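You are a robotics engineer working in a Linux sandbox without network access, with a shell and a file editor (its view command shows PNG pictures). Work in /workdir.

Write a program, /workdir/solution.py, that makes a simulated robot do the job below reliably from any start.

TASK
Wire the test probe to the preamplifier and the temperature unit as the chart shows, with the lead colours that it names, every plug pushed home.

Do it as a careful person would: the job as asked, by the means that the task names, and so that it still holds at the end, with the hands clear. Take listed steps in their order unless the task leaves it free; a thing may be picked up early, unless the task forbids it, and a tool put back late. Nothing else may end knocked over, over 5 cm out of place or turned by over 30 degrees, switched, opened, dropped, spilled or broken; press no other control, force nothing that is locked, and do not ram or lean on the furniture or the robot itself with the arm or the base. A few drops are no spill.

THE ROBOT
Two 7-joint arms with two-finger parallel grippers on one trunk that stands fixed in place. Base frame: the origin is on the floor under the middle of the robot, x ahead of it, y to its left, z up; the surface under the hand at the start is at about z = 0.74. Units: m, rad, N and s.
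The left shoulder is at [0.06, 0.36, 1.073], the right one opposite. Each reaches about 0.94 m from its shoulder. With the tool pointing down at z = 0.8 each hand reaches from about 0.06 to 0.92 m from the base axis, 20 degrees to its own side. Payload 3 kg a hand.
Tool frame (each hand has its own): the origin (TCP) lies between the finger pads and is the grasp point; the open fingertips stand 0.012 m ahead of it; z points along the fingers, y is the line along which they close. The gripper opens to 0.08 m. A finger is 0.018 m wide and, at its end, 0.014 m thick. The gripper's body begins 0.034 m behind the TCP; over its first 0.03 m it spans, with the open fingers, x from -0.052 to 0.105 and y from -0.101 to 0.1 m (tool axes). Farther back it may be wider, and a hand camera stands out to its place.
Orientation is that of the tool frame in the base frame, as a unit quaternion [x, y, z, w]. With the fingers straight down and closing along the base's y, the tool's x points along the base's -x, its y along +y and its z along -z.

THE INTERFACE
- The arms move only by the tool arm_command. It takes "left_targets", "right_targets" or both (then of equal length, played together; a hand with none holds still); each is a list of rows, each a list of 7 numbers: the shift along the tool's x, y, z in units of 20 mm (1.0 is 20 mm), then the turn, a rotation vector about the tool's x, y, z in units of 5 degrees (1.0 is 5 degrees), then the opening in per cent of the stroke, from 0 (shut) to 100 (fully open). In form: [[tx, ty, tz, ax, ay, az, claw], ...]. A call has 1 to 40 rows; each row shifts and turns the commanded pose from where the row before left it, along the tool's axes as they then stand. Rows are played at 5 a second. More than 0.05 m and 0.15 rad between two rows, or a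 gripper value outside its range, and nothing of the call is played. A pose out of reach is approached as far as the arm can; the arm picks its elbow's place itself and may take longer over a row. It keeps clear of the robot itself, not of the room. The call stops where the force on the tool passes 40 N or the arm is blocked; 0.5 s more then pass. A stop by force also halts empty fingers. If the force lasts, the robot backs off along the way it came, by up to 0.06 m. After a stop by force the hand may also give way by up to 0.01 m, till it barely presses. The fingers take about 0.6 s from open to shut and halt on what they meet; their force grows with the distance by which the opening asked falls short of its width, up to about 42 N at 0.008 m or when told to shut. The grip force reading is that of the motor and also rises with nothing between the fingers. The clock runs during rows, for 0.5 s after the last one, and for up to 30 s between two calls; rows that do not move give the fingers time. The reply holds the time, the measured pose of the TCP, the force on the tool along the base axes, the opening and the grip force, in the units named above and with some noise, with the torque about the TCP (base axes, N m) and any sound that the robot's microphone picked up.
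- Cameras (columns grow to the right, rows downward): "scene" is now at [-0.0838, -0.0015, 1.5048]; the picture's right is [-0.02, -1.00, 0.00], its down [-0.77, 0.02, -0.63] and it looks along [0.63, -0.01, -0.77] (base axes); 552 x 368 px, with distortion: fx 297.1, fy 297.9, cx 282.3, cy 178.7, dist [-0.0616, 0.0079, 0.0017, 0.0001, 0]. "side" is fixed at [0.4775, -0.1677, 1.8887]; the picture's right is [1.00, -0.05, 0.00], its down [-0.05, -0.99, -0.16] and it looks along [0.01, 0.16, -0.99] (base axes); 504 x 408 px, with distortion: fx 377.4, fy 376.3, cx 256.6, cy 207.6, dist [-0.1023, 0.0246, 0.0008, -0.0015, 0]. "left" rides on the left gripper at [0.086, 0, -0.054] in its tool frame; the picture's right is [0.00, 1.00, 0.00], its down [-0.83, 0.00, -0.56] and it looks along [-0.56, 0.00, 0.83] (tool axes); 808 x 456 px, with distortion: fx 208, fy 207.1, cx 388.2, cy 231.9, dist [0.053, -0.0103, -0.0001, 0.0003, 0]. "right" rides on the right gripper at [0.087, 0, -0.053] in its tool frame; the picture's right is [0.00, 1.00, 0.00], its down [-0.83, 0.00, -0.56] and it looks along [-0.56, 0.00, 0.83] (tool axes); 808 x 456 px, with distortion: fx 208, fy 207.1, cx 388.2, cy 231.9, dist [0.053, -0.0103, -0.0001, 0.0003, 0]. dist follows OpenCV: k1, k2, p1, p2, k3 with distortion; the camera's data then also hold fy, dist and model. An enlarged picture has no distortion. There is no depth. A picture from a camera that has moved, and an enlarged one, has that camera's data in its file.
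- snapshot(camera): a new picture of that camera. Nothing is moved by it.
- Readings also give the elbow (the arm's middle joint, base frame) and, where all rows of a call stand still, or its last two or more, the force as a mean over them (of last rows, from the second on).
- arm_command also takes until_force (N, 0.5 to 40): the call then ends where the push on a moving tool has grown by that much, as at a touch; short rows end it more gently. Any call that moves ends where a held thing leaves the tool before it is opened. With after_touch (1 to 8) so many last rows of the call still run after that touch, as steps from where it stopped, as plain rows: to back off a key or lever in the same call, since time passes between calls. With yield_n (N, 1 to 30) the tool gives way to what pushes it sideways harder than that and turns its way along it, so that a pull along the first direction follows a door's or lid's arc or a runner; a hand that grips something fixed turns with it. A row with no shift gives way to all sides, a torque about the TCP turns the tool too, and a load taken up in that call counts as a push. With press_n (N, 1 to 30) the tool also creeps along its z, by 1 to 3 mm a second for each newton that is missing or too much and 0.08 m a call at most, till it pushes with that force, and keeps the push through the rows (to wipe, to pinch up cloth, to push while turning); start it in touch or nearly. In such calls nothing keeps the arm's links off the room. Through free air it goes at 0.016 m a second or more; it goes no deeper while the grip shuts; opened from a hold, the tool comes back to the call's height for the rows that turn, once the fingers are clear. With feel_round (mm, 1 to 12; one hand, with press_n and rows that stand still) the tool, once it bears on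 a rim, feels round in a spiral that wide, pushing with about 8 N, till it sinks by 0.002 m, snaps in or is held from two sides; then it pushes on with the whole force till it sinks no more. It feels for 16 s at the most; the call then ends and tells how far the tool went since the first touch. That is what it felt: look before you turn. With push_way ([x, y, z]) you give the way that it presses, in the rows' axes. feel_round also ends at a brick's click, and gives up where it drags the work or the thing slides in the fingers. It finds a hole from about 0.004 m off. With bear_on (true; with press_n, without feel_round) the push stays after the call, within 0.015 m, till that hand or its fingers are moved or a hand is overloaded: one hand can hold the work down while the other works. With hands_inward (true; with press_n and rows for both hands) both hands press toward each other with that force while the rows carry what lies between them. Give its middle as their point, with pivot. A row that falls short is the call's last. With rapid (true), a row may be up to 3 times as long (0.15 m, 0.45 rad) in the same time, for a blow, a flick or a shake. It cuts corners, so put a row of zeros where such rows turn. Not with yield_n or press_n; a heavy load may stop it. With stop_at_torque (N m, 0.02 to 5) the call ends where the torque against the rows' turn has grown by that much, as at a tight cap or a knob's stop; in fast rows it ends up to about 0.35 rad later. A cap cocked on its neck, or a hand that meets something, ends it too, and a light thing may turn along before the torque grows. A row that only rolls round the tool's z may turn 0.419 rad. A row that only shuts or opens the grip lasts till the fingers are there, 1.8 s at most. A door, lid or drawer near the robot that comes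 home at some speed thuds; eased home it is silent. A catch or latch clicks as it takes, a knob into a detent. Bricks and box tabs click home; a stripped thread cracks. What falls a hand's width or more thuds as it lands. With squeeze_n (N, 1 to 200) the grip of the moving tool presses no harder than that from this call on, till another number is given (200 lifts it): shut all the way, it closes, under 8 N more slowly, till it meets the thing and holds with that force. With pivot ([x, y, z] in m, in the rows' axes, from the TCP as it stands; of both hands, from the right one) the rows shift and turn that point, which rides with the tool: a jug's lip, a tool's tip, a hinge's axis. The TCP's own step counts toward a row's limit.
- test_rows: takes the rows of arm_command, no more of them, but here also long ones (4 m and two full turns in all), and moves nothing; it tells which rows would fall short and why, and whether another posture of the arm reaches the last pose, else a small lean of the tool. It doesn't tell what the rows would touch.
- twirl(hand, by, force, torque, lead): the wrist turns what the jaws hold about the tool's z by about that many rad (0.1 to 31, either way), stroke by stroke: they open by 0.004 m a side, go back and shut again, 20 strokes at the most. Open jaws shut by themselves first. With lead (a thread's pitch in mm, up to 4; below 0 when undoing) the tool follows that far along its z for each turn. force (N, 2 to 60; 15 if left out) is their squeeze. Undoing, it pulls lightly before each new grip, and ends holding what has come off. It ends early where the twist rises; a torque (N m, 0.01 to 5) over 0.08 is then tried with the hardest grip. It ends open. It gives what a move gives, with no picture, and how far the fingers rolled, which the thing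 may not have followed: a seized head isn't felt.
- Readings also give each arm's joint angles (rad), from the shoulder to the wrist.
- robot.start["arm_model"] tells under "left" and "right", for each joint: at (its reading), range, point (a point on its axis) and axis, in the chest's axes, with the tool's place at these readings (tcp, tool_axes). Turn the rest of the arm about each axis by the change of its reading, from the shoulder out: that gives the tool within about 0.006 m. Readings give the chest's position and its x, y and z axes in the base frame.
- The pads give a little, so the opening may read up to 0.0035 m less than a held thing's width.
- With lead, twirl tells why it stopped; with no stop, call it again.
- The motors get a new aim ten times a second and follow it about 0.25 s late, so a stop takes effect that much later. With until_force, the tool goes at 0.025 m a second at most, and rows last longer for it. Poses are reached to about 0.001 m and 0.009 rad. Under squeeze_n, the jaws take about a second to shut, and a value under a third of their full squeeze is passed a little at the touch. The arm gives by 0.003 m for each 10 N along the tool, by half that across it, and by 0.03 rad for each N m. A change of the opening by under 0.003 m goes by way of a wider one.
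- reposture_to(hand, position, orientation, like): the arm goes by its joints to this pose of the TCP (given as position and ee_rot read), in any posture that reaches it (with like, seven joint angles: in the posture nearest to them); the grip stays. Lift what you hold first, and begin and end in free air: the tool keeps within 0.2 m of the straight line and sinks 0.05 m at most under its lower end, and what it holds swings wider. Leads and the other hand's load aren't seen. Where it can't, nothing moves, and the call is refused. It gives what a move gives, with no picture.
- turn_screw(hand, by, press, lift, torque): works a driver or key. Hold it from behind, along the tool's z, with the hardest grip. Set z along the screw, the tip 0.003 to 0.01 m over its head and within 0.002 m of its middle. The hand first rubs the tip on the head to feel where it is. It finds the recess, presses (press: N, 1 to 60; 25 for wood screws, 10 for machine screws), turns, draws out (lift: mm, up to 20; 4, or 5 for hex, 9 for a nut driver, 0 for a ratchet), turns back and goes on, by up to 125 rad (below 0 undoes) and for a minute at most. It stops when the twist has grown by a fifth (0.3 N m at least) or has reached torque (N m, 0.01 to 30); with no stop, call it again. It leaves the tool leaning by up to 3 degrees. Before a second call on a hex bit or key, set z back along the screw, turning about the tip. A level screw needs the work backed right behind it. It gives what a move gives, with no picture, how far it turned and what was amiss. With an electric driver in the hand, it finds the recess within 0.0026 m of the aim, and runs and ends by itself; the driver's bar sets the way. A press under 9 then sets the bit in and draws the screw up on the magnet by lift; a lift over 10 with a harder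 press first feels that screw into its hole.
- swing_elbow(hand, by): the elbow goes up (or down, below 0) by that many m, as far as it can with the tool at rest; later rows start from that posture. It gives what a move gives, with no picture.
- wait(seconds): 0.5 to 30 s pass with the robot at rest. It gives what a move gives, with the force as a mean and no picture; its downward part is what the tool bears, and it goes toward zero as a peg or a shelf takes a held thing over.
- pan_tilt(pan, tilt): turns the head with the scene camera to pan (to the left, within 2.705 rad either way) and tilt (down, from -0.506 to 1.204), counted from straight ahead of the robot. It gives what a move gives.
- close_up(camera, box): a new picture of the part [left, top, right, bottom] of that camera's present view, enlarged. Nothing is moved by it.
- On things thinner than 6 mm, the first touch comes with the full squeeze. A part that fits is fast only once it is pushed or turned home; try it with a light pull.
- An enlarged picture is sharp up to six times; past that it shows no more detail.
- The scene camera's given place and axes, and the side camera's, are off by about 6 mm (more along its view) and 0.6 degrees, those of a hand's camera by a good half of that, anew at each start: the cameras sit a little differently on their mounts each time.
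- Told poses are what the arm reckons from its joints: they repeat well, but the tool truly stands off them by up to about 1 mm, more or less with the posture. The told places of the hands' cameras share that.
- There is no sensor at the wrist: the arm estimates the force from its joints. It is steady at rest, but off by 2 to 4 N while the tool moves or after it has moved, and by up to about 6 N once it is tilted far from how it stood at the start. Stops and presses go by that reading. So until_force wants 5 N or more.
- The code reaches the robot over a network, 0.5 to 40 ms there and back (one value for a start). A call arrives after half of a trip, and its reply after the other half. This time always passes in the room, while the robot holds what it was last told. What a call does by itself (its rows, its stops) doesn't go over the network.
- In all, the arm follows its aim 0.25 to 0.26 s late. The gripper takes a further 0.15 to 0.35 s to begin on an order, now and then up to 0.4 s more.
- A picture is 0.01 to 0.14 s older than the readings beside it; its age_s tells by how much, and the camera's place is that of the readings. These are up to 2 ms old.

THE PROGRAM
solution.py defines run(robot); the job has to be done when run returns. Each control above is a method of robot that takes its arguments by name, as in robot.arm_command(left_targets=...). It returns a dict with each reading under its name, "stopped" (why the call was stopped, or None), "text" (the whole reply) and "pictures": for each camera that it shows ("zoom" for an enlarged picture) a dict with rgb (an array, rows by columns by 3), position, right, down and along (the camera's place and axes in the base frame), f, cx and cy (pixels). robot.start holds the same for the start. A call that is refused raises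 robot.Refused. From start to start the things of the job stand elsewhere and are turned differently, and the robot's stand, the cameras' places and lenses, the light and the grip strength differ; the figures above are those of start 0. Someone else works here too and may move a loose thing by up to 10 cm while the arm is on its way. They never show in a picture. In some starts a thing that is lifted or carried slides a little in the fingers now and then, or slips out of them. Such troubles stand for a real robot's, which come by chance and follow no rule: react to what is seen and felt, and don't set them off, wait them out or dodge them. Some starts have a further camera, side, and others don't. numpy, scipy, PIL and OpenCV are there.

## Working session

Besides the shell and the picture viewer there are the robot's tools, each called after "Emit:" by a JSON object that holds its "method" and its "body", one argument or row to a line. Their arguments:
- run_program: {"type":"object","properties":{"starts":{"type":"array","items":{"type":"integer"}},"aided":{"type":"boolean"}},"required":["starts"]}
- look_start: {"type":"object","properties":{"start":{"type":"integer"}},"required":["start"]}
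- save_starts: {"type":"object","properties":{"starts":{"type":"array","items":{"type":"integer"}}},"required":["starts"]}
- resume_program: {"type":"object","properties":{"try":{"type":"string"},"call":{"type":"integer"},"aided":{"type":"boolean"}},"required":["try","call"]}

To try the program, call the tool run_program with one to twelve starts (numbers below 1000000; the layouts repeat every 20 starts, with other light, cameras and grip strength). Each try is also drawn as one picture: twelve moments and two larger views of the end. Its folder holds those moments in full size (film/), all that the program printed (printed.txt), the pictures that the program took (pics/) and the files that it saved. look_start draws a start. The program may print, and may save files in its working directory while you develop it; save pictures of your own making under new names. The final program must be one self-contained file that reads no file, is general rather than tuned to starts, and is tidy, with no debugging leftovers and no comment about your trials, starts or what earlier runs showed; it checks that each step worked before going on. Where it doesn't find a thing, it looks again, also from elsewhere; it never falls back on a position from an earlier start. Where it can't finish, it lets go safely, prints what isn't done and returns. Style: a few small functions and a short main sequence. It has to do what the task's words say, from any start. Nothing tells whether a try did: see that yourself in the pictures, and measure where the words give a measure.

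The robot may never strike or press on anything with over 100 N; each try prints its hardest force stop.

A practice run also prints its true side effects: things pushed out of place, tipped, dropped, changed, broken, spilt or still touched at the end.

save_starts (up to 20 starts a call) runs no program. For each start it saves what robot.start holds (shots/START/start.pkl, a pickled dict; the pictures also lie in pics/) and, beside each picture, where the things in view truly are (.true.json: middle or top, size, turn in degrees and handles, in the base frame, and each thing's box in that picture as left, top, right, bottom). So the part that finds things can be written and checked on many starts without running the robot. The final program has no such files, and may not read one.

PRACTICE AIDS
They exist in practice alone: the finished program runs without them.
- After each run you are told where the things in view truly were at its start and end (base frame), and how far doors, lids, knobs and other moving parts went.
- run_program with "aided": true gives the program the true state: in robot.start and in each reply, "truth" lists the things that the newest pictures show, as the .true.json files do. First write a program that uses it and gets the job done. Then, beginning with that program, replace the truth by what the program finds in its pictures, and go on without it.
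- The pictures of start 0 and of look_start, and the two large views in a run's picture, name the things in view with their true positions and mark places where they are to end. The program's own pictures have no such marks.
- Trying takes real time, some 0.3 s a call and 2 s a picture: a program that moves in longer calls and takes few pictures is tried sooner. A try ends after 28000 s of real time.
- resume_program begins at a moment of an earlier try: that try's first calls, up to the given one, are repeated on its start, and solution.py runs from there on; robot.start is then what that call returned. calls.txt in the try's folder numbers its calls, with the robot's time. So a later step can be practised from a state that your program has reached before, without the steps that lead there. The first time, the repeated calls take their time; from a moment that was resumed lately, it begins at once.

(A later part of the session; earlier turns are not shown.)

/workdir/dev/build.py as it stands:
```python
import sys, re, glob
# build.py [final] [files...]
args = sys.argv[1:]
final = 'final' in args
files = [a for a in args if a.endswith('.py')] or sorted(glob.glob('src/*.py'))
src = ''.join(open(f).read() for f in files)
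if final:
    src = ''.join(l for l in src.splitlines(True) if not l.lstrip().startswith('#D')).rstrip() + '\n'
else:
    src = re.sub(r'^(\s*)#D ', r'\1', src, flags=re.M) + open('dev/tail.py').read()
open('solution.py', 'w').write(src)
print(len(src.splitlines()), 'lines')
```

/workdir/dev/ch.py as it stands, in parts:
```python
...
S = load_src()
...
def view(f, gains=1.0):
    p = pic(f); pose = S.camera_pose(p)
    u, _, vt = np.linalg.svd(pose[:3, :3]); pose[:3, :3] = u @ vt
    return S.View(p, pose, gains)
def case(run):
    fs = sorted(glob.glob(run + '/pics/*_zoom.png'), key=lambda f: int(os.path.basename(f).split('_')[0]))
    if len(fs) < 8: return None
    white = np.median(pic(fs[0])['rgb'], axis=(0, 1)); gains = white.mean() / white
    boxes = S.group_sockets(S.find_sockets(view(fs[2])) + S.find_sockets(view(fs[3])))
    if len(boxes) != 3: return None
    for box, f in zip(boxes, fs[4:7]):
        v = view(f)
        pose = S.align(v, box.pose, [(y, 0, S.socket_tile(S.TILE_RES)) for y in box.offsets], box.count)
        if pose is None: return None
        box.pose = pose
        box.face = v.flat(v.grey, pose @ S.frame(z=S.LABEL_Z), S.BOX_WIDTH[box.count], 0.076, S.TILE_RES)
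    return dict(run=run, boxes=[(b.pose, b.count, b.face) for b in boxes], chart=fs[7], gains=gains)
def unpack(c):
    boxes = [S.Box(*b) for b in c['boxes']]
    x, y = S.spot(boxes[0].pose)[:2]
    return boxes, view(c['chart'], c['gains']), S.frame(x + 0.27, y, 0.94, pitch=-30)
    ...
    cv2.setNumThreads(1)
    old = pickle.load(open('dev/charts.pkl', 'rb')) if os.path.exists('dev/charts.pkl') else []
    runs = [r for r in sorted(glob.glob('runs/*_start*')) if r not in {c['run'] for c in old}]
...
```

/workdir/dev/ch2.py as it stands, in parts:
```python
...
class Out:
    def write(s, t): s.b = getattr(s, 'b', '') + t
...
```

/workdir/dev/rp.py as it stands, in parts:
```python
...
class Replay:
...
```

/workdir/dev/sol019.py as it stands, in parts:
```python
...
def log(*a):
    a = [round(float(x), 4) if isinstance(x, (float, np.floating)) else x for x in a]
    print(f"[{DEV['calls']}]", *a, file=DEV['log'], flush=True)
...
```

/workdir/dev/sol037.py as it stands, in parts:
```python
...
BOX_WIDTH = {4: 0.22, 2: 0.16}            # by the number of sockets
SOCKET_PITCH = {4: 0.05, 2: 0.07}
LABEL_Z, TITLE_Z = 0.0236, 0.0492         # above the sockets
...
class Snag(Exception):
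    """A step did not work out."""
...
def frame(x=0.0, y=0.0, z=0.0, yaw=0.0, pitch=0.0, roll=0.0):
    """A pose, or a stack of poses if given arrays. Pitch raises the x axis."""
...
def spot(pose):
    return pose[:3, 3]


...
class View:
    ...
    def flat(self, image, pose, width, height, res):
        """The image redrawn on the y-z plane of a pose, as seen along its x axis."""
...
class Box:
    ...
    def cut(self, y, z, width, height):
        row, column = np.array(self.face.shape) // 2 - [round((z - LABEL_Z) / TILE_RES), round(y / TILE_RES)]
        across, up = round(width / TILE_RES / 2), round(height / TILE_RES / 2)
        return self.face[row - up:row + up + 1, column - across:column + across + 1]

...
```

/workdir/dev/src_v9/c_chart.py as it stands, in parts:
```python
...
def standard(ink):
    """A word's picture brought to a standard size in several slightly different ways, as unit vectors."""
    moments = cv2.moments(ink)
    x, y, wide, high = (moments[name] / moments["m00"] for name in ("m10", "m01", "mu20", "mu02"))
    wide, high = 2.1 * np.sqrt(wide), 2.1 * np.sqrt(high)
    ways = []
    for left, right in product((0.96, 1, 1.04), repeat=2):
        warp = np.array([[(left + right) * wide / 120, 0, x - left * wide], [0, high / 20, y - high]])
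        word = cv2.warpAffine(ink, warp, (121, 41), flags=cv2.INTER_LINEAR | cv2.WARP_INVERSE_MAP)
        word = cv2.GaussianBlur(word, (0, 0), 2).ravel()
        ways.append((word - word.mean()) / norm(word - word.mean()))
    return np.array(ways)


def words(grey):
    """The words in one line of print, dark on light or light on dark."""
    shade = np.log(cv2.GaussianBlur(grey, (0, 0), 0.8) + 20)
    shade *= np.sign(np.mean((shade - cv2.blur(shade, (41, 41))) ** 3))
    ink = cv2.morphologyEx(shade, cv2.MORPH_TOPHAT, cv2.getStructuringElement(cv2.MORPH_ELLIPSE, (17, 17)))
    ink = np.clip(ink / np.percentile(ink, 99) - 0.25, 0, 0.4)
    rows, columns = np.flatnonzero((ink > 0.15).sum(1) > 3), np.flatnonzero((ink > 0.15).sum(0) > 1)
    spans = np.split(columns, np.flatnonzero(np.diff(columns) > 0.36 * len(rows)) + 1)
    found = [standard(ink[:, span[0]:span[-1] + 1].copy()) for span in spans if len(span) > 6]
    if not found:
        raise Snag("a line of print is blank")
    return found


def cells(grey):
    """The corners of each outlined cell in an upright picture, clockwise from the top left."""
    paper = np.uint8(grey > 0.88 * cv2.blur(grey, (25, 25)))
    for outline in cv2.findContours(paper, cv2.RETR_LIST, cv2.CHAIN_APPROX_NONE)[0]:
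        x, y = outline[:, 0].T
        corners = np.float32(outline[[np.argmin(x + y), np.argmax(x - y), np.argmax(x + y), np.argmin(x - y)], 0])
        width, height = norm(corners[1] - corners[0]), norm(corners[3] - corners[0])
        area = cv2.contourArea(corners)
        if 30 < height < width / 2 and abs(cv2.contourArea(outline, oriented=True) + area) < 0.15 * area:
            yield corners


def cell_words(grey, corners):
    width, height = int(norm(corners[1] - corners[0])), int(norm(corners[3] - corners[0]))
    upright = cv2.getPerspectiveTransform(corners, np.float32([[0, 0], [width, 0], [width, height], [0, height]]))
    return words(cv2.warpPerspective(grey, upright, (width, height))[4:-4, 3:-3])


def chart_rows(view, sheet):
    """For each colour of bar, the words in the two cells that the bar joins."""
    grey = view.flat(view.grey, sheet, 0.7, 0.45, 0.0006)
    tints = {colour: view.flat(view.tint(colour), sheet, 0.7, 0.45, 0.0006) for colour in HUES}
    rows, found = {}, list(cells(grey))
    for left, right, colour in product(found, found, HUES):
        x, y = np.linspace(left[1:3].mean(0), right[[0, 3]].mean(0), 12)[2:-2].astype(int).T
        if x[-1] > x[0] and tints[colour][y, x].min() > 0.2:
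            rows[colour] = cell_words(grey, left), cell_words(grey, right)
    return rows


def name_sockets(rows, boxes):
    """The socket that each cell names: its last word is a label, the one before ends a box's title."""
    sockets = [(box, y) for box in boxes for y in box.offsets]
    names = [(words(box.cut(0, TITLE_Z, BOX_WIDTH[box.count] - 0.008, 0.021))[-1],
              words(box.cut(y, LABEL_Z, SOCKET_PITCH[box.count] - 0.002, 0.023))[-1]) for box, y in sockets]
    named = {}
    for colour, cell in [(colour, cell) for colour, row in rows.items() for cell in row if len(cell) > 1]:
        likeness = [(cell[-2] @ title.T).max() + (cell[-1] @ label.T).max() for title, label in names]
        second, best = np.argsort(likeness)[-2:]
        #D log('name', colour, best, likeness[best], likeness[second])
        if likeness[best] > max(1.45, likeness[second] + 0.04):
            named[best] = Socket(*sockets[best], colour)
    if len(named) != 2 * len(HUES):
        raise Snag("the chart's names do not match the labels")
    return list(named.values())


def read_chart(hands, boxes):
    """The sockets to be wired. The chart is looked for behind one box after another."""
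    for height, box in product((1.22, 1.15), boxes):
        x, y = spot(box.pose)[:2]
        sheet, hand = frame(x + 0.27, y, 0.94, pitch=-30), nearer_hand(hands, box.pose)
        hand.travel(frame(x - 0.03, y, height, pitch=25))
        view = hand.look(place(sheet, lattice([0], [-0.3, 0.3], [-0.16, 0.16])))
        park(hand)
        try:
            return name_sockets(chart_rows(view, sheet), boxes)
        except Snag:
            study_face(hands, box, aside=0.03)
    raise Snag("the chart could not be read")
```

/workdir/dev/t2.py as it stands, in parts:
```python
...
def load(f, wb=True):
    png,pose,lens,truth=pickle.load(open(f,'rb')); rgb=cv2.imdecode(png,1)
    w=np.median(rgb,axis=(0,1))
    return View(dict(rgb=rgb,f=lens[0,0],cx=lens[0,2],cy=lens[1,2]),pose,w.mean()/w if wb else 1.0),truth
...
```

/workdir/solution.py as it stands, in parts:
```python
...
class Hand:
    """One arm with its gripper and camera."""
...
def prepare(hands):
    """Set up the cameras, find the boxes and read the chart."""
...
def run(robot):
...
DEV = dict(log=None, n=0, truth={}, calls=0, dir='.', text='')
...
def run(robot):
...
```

View /workdir/v/m.jpg

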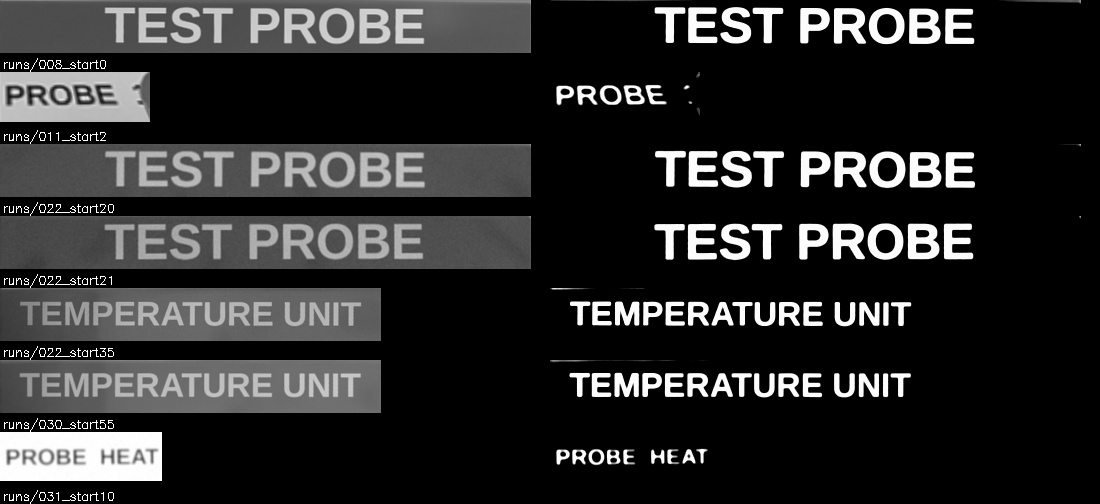

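```bash
cd /workdir && cp -r src dev/src_v10_before_words && cat dev/sub.py && cat > dev/ch8.py <<'E'
import sys; sys.path.insert(0,'dev')
from ch import *
import collections, warnings
from multiprocessing import Pool
cv2.setNumThreads(1)
RIGHT = sorted([('green', 0, -75), ('green', 1, 75), ('yellow', 0, 25), ('yellow', 1, -25), ('red', 2, 35), ('red', 1, -75), ('blue', 0, -25), ('blue', 1, 25)])
level = float(sys.argv[1]); N = int(sys.argv[2])
def spoil(v, rng, gains=1.0):
    rgb = v.rgb / gains
    if level:
        rgb = cv2.GaussianBlur(np.float32(rgb), (0, 0), 0.01 + level * rng.uniform(0, 1.0)) * np.exp(level * rng.normal(0, 0.2))
        rgb = rgb + level * rng.uniform(0, 5) * rng.normal(size=rgb.shape)
    v.rgb = np.float32(np.clip(rgb, 0, 255) * gains * np.exp(level * rng.normal(0, 0.03, 3))); v.grey = v.rgb.mean(2); return v
def one(c):
    rng = np.random.default_rng(abs(hash(c['run'][-6:].encode().hex())) % 1000 * 0 + int(c['run'].split('start')[1])); res = []
    fs = sorted(glob.glob(c['run'] + '/pics/*_zoom.png'), key=lambda f: int(os.path.basename(f).split('_')[0]))
    for i in range(N):
        boxes, v, sheet = unpack(c)
        for b, f in zip(boxes, fs[4:7]):
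            w = spoil(view(f), rng); pose = b.pose @ S.frame(*rng.normal(0, [0.0005, 0.0003, 0.0005, 0.2]))
            b.face = w.flat(w.grey, pose @ S.frame(z=S.LABEL_Z), S.BOX_WIDTH[b.count], 0.076, S.TILE_RES)
        try:
            rows = S.chart_rows(spoil(v, rng, c['gains']), S.frame(*(S.spot(sheet) + rng.normal(0, 0.002, 3)), pitch=-30))
            if len(rows) < 4: res.append(('rows', c['run'])); continue
            got = sorted((s.colour, boxes.index(s.box), round(s.offset * 1000)) for s in S.name_sockets(rows, boxes))
            res.append(('ok', '') if got == RIGHT else ('WRONG', c['run']))
        except S.Snag as e: res.append(('names', c['run']))
    return res
cs = [c for c in pickle.load(open('dev/charts.pkl', 'rb')) if c['run'][5:8] not in ('011', '024', '025')]
with Pool(2) as p: R = [r for res in p.map(one, cs) for r in res]
print(level, collections.Counter(r[0] for r in R), collections.Counter(r for r in R if r[0] != 'ok').most_common(8))
E
export OMP_NUM_THREADS=1; echo BEFORE; python3 dev/ch8.py 0 8; python3 dev/ch8.py 1 8
python3 - <<'E'
import sys; sys.path.insert(0,'.')
s=open('src/c_chart.py').read()
a=s.index('def words(grey):'); b=s.index('def cells(grey):')
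s=s[:a]+'''def word(grey, index=-1):
    """A word in one line of print, dark on light or light on dark, cut out with spaces of several widths."""
    shade = np.log(cv2.GaussianBlur(grey, (0, 0), 0.8) + 20)
    shade *= np.sign(np.mean((shade - cv2.blur(shade, (41, 41))) ** 3))
    ink = cv2.morphologyEx(shade, cv2.MORPH_TOPHAT, cv2.getStructuringElement(cv2.MORPH_ELLIPSE, (17, 17)))
    ink = np.clip(ink / (np.percentile(ink, 99) + 0.001) - 0.25, 0, 0.4)
    _, marks, stats, _ = cv2.connectedComponentsWithStats(np.uint8(ink > 0))
    ink *= stats[marks, cv2.CC_STAT_HEIGHT] > 8       # lower marks are specks or glints, not letters
    rows, columns = np.flatnonzero((ink > 0.15).sum(1) > 3), np.flatnonzero((ink > 0.15).sum(0) > 1)
    ways = []
    for space in (0.3, 0.4, 0.5, 0.7):
        spans = np.split(columns, np.flatnonzero(np.diff(columns) > space * len(rows)) + 1)
        for span in [span for span in spans if len(span) > 6][index:][:1]:
            ways += standard(ink[:, span[0]:span[-1] + 1].copy())
    if not ways:
        raise Snag("a line of print is blank")
    return np.array(ways)


'''+s[b:]
s=s.replace('''        ways.append((word - word.mean()) / norm(word - word.mean()))
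    return np.array(ways)
''','''        ways.append((word - word.mean()) / norm(word - word.mean()))
    return ways
''')
s=s.replace('''        word = cv2.warpAffine(ink, warp, (121, 41), flags=cv2.INTER_LINEAR | cv2.WARP_INVERSE_MAP)
        word = cv2.GaussianBlur(word, (0, 0), 2).ravel()
        ways.append((word - word.mean()) / norm(word - word.mean()))
''','''        sized = cv2.warpAffine(ink, warp, (121, 41), flags=cv2.INTER_LINEAR | cv2.WARP_INVERSE_MAP)
        sized = cv2.GaussianBlur(sized, (0, 0), 2).ravel()
        ways.append((sized - sized.mean()) / norm(sized - sized.mean()))
''')
s=s.replace('def cell_words(grey, corners):','def inside(grey, corners):')
s=s.replace('return words(cv2.warpPerspective(grey, upright, (width, height))[4:-4, 3:-3])','return cv2.warpPerspective(grey, upright, (width, height))[4:-4, 3:-3]')
s=s.replace('For each colour of bar, the words in the two cells that the bar joins.','For each colour of bar, pictures of the two cells that the bar joins.')
s=s.replace('cell_words(grey, left), cell_words(grey, right)','inside(grey, left), inside(grey, right)')
s=s.replace('''(words(box.cut(0, TITLE_Z, BOX_WIDTH[box.count] - 0.008, 0.021))[-1],
              words(box.cut(y, LABEL_Z, SOCKET_PITCH[box.count] - 0.002, 0.023))[-1])''','''(word(box.cut(0, TITLE_Z, BOX_WIDTH[box.count] - 0.008, 0.021)),
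              word(box.cut(y, LABEL_Z, SOCKET_PITCH[box.count] - 0.002, 0.023)))''')
s=s.replace('''for cell in row if len(cell) > 1]:
        likeness = [(cell[-2] @ title.T).max() + (cell[-1] @ label.T).max() for title, label in names]
''','''for cell in row]:
        unit, last = word(cell, -2), word(cell)
        likeness = [(unit @ title.T).max() + (last @ label.T).max() for title, label in names]
''')
open('src/c_chart.py','w').write(s)
E
echo AFTER; python3 dev/ch8.py 0 8; python3 dev/ch8.py 1 8
```

```text
def sub(path, pairs):
    s=open(path).read()
    for a,b in pairs:
        if isinstance(a,tuple):
            i=s.index(a[0]); j=s.index(a[1],i) if a[1] else len(s); s=s[:i]+b+s[j:]
        else:
            assert s.count(a)==1,(path,a,s.count(a)); s=s.replace(a,b)
    open(path,'w').write(s)
BEFORE
0.0 Counter({'ok': 577, 'names': 15}) [(('names', 'runs/031_start10'), 6), (('names', 'runs/016_start10'), 2), (('names', 'runs/019_start10'), 2), (('names', 'runs/037_start62'), 2), (('names', 'runs/028_start47'), 1), (('names', 'runs/028_start49'), 1), (('names', 'runs/037_start70'), 1)]
1.0 Counter({'ok': 550, 'names': 41, 'rows': 1}) [(('names', 'runs/031_start10'), 5), (('names', 'runs/008_start0'), 3), (('names', 'runs/016_start10'), 3), (('names', 'runs/021_start14'), 3), (('names', 'runs/016_start7'), 2), (('names', 'runs/023_start24'), 2), (('names', 'runs/028_start49'), 2), (('names', 'runs/029_start14'), 2)]
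AFTER
0.0 Counter({'ok': 592}) []
1.0 Counter({'ok': 583, 'names': 8, 'rows': 1}) [(('names', 'runs/008_start0'), 4), (('names', 'runs/016_start10'), 2), (('names', 'runs/022_start20'), 1), (('rows', 'runs/023_start34'), 1), (('names', 'runs/031_start10'), 1)]
```

```bash
cd /workdir && cat > dev/ch9.py <<'E'
import sys; sys.path.insert(0,'dev'); sys.argv = ['', sys.argv[1], '8']
src = open('dev/ch8.py').read().split('cs = [c for')[0]; exec(src)
out = []; _ns = S.name_sockets
def inkof(grey):
    shade = np.log(cv2.GaussianBlur(grey, (0, 0), 0.8) + 20)
    shade *= np.sign(np.mean((shade - cv2.blur(shade, (41, 41))) ** 3))
    ink = cv2.morphologyEx(shade, cv2.MORPH_TOPHAT, cv2.getStructuringElement(cv2.MORPH_ELLIPSE, (17, 17)))
    ink = np.clip(ink / np.percentile(ink, 99) - 0.25, 0, 0.4)
    _, marks, stats, _ = cv2.connectedComponentsWithStats(np.uint8(ink > 0))
    return ink * (stats[marks, cv2.CC_STAT_HEIGHT] > 8)
def ns(rows, boxes):
    try: return _ns(rows, boxes)
    except S.Snag:
        for colour, k, bi, y in [('green', 0, 0, -75), ('green', 1, 1, 75), ('yellow', 0, 0, 25), ('yellow', 1, 1, -25), ('red', 0, 2, 35), ('red', 1, 1, -75), ('blue', 0, 0, -25), ('blue', 1, 1, 25)]:
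            b = boxes[bi]; t = b.cut(0, S.TITLE_Z, S.BOX_WIDTH[b.count] - 0.008, 0.021); l = b.cut(y / 1000, S.LABEL_Z, S.SOCKET_PITCH[b.count] - 0.002, 0.023); cell = rows[colour][k]
            a1, a2 = (S.word(cell, -2) @ S.word(t).T).max(), (S.word(cell) @ S.word(l).T).max()
            if a1 + a2 < 1.6:
                print(colour, k, a1, a2); im = np.zeros((130, 1100), np.uint8); x = 0
                for g in (t, l, cell):
                    im[:g.shape[0], x:x + g.shape[1]] = g[:130].clip(0, 255); i = (inkof(g) * 630)[:65]; im[65:65 + len(i), x:x + g.shape[1]] = i; x += g.shape[1] + 4
                out.append(im); break
        raise
S.name_sockets = ns
for c in pickle.load(open('dev/charts.pkl', 'rb')):
    if c['run'][5:] in ('008_start0', '016_start10', '022_start20', '031_start10'): print(c['run'], [r[0] for r in one(c)])
cv2.imwrite('v/m.jpg', np.vstack(out[:8]))
E
OMP_NUM_THREADS=1 python3 dev/ch9.py 1
```

```text
red 1 0.64167756 0.8485677
green 1 0.6372991 0.9166272
green 1 0.3161936 0.964773
runs/008_start0 ['ok', 'names', 'ok', 'names', 'ok', 'names', 'ok', 'names']
runs/016_start10 ['ok', 'ok', 'ok', 'ok', 'names', 'names', 'ok', 'ok']
runs/022_start20 ['ok', 'ok', 'ok', 'ok', 'names', 'ok', 'ok', 'ok']
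red 1 0.5788966 0.5037286
runs/031_start10 ['ok', 'ok', 'ok', 'ok', 'names', 'ok', 'ok', 'ok']
```

View /workdir/v/m.jpg

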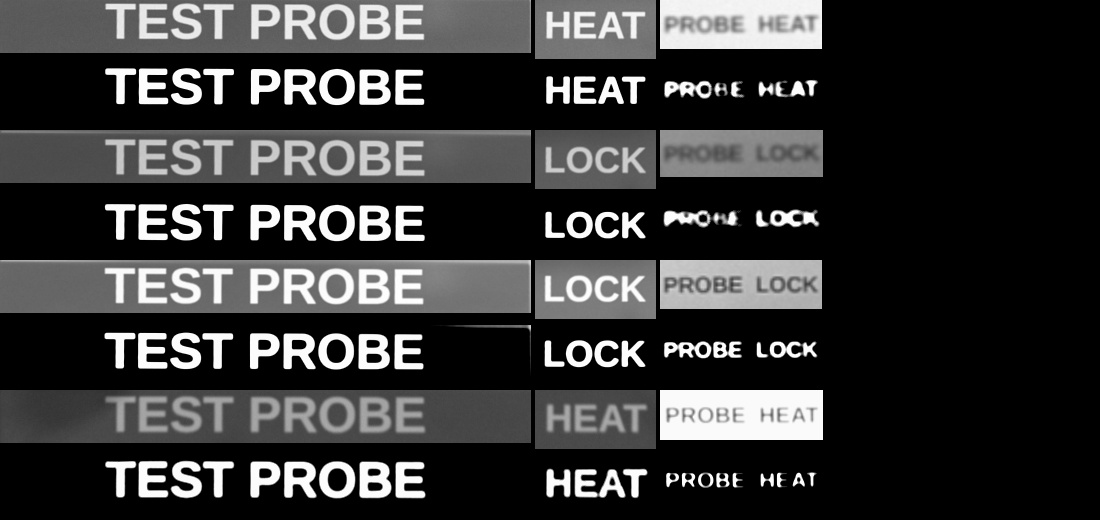

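```bash
cd /workdir && export OMP_NUM_THREADS=1 && python3 - <<'E'
from dev.sub import sub
sub('src/c_chart.py', [('BOX_WIDTH[box.count] - 0.008, 0.021','BOX_WIDTH[box.count] - 0.013, 0.021'),
 ('rows, columns = np.flatnonzero((ink > 0.15).sum(1) > 3), np.flatnonzero((ink > 0.15).sum(0) > 1)','rows, columns = np.flatnonzero((ink > 0.15).sum(1) > 3), np.flatnonzero((ink > 0.1).any(0))')])
E
python3 dev/ch8.py 0 6; python3 dev/ch8.py 1 8;  python3 dev/ch8.py 1.5 6
```

```text
0.0 Counter({'ok': 444}) []
1.0 Counter({'ok': 585, 'names': 6, 'rows': 1}) [(('names', 'runs/008_start0'), 3), (('names', 'runs/016_start10'), 2), (('names', 'runs/022_start20'), 1), (('rows', 'runs/023_start34'), 1)]
1.5 Counter({'ok': 360, 'names': 74, 'rows': 10}) [(('rows', 'runs/008_start0'), 3), (('names', 'runs/016_start10'), 3), (('names', 'runs/019_start10'), 3), (('names', 'runs/022_start20'), 3), (('names', 'runs/029_start14'), 3), (('names', 'runs/030_start59'), 3), (('names', 'runs/031_start10'), 3), (('names', 'runs/012_start4'), 2)]
```

```bash
cd /workdir && python3 - <<'E'
import pickle,glob,re,os,collections
cs={c['run'] for c in pickle.load(open('dev/charts.pkl','rb'))}
print('not extracted:', [r[5:] for r in sorted(glob.glob('runs/*_start*')) if r not in cs and int(r[5:8])>=16])
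cnt=collections.Counter(); cal=[]
for f in sorted(glob.glob('runs/*/log.txt')):
    if int(f[5:8])<16: continue
    t=open(f).read()
    pre=t.split('SURVEY')[0].split('NUDGE')[0]
    g=len(re.findall(r'\] group ',pre)); n=len(re.findall(r'\] name ',pre))
    m=re.findall(r'\[(\d+)\] name',pre)
    cal+=[float(x) for x in re.findall(r'calibrate \w+ \[.*\] ([\d.]+)',t)]
    key=(g,n,len(set(m))); cnt[key]+=1
    if key!=(3,8,1): print(f,key)
print(cnt); cal.sort(); print(cal[:8],cal[-3:])
E
```

```text
not extracted: ['016_start6', '016_start9', '017_start5', '018_start9', '019_start12', '019_start19', '019_start6', '021_start19', '022_start22', '022_start23', '022_start36', '023_start25', '023_start26', '023_start31', '026_start26', '027_start31', '028_start40', '028_start41', '028_start48', '029_start12', '030_start45', '030_start52', '030_start53', '030_start54', '030_start56', '031_start1', '031_start6', '031_start9', '032_start1', '033_start1', '034_start1', '035_start1', '036_start107', '036_start110', '036_start118', '037_start63', '037_start68', '037_start69', '038_start70']
runs/018_start9/log.txt (0, 0, 0)
runs/022_start23/log.txt (3, 16, 2)
runs/024_start35/log.txt (3, 0, 0)
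runs/025_start35/log.txt (3, 0, 0)
runs/031_start8/log.txt (3, 16, 2)
runs/033_start1/log.txt (0, 0, 0)
runs/034_start1/log.txt (0, 0, 0)
runs/035_start1/log.txt (0, 0, 0)
Counter({(3, 8, 1): 84, (0, 0, 0): 4, (3, 16, 2): 2, (3, 0, 0): 2})
[16.0984, 16.3586, 16.6199, 16.8315, 16.8796, 17.0033, 17.1135, 17.2096] [24.7554, 25.1035, 25.3173]
```

```bash
cd /workdir && export OMP_NUM_THREADS=1 && python3 - <<'E'
from dev.sub import sub
sub('src/c_chart.py', [('product((1.22, 1.15), boxes)','product((1.22, 1.15, 1.19), boxes)')])
E
python3 dev/build.py && cat > dev/ch10.py <<'E'
import sys, io, re; sys.path.insert(0,'dev')
from rp import *
import solution as S
from multiprocessing import Pool
cv2.setNumThreads(1)
RIGHT = sorted([('green', 0, -75), ('green', 1, 75), ('yellow', 0, 25), ('yellow', 1, -25), ('red', 2, 35), ('red', 1, -75), ('blue', 0, -25), ('blue', 1, 25)])
def one(run):
    out = io.StringIO(); S.DEV.update(log=out, dir='/tmp'); r = Replay(run, S, 70); S.DEV['keys'] = set(r.start)
    try:
        b = S.prepare([S.Hand(r, 'left'), S.Hand(r, 'right')])
        ok = sorted((s.colour, b.boxes.index(s.box), round(s.offset * 1000)) for s in b.sockets) == RIGHT
    except End as e: ok = str(e)
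    sc = np.array([[float(x) for x in m] for m in re.findall(r'name \w+ \d+ ([\d.]+) ([\d.]+)', out.getvalue())] or [[0, 0]])
    return run[5:], ok, len(sc), round(sc[:, 0].min(), 2), round((sc[:, 0] - sc[:, 1]).min(), 2)
runs = [r[:-8] for r in sorted(glob.glob('runs/*/rec.pkl')) if r[5:8] in ('028', '029', '030', '031', '036', '038')]
with Pool(2) as p: R = p.map(one, runs)
print(len(R), sum(r[1] is True and r[2] == 8 for r in R), [r for r in R if r[1] is not True or r[2] != 8])
print('least likeness', sorted(float(r[3]) for r in R)[:6], 'least margin', sorted(float(r[4]) for r in R)[:6])
E
time python3 dev/ch10.py
```

```text
1383 lines
49 49 []
least likeness [1.83, 1.89, 1.89, 1.89, 1.9, 1.91] least margin [0.15, 0.16, 0.16, 0.16, 0.16, 0.16]
real	6m15.850s
user	10m52.777s
sys	0m1.358s
```

```bash
cd /workdir && rm -rf dev/src_v11 && cp -r src dev/src_v11 && python3 dev/build.py final && cat > dev/lint.py <<'E'
import ast,re,collections
s=open('solution.py').read(); t=ast.parse(s)
print('max len',max(map(len,s.splitlines())))
names=collections.Counter(re.findall(r'[A-Za-z_][A-Za-z_0-9]*',s))
for n in ast.walk(t):
    if isinstance(n,(ast.FunctionDef,ast.ClassDef)) and names[n.name]<2 and n.name!='run': print('unused def',n.name)
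    if isinstance(n,ast.Name) and isinstance(n.ctx,ast.Store) and names[n.id]<2: print('unused',n.id)
    if isinstance(n,ast.alias) and names[(n.asname or n.name)]<2: print('unused import',n.name)
print(re.findall(r'.*(?:\bopen\(|[^.]log\(|DEV|truth|print\().*',s))
E
python3 dev/lint.py; md5sum solution.py; sed -n '/^def standard/,/^def cells/p' solution.py
```

```text
1298 lines
max len 120
['        print("Not done:", snag)']
d2183135775df9b4295236799acb2b43  solution.py
def standard(ink):
    """A word's picture brought to a standard size in several slightly different ways, as unit vectors."""
    moments = cv2.moments(ink)
    x, y, wide, high = (moments[name] / moments["m00"] for name in ("m10", "m01", "mu20", "mu02"))
    wide, high = 2.1 * np.sqrt(wide), 2.1 * np.sqrt(high)
    ways = []
    for left, right in product((0.96, 1, 1.04), repeat=2):
        warp = np.array([[(left + right) * wide / 120, 0, x - left * wide], [0, high / 20, y - high]])
        sized = cv2.warpAffine(ink, warp, (121, 41), flags=cv2.INTER_LINEAR | cv2.WARP_INVERSE_MAP)
        sized = cv2.GaussianBlur(sized, (0, 0), 2).ravel()
        ways.append((sized - sized.mean()) / norm(sized - sized.mean()))
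    return ways


def word(grey, index=-1):
    """A word in one line of print, dark on light or light on dark, cut out with spaces of several widths."""
    shade = np.log(cv2.GaussianBlur(grey, (0, 0), 0.8) + 20)
    shade *= np.sign(np.mean((shade - cv2.blur(shade, (41, 41))) ** 3))
    ink = cv2.morphologyEx(shade, cv2.MORPH_TOPHAT, cv2.getStructuringElement(cv2.MORPH_ELLIPSE, (17, 17)))
    ink = np.clip(ink / (np.percentile(ink, 99) + 0.001) - 0.25, 0, 0.4)
    _, marks, stats, _ = cv2.connectedComponentsWithStats(np.uint8(ink > 0))
    ink *= stats[marks, cv2.CC_STAT_HEIGHT] > 8       # lower marks are specks or glints, not letters
    rows, columns = np.flatnonzero((ink > 0.15).sum(1) > 3), np.flatnonzero((ink > 0.1).any(0))
    ways = []
    for space in (0.3, 0.4, 0.5, 0.7):
        spans = np.split(columns, np.flatnonzero(np.diff(columns) > space * len(rows)) + 1)
        for span in [span for span in spans if len(span) > 6][index:][:1]:
            ways += standard(ink[:, span[0]:span[-1] + 1].copy())
    if not ways:
        raise Snag("a line of print is blank")
    return np.array(ways)


def cells(grey):
```

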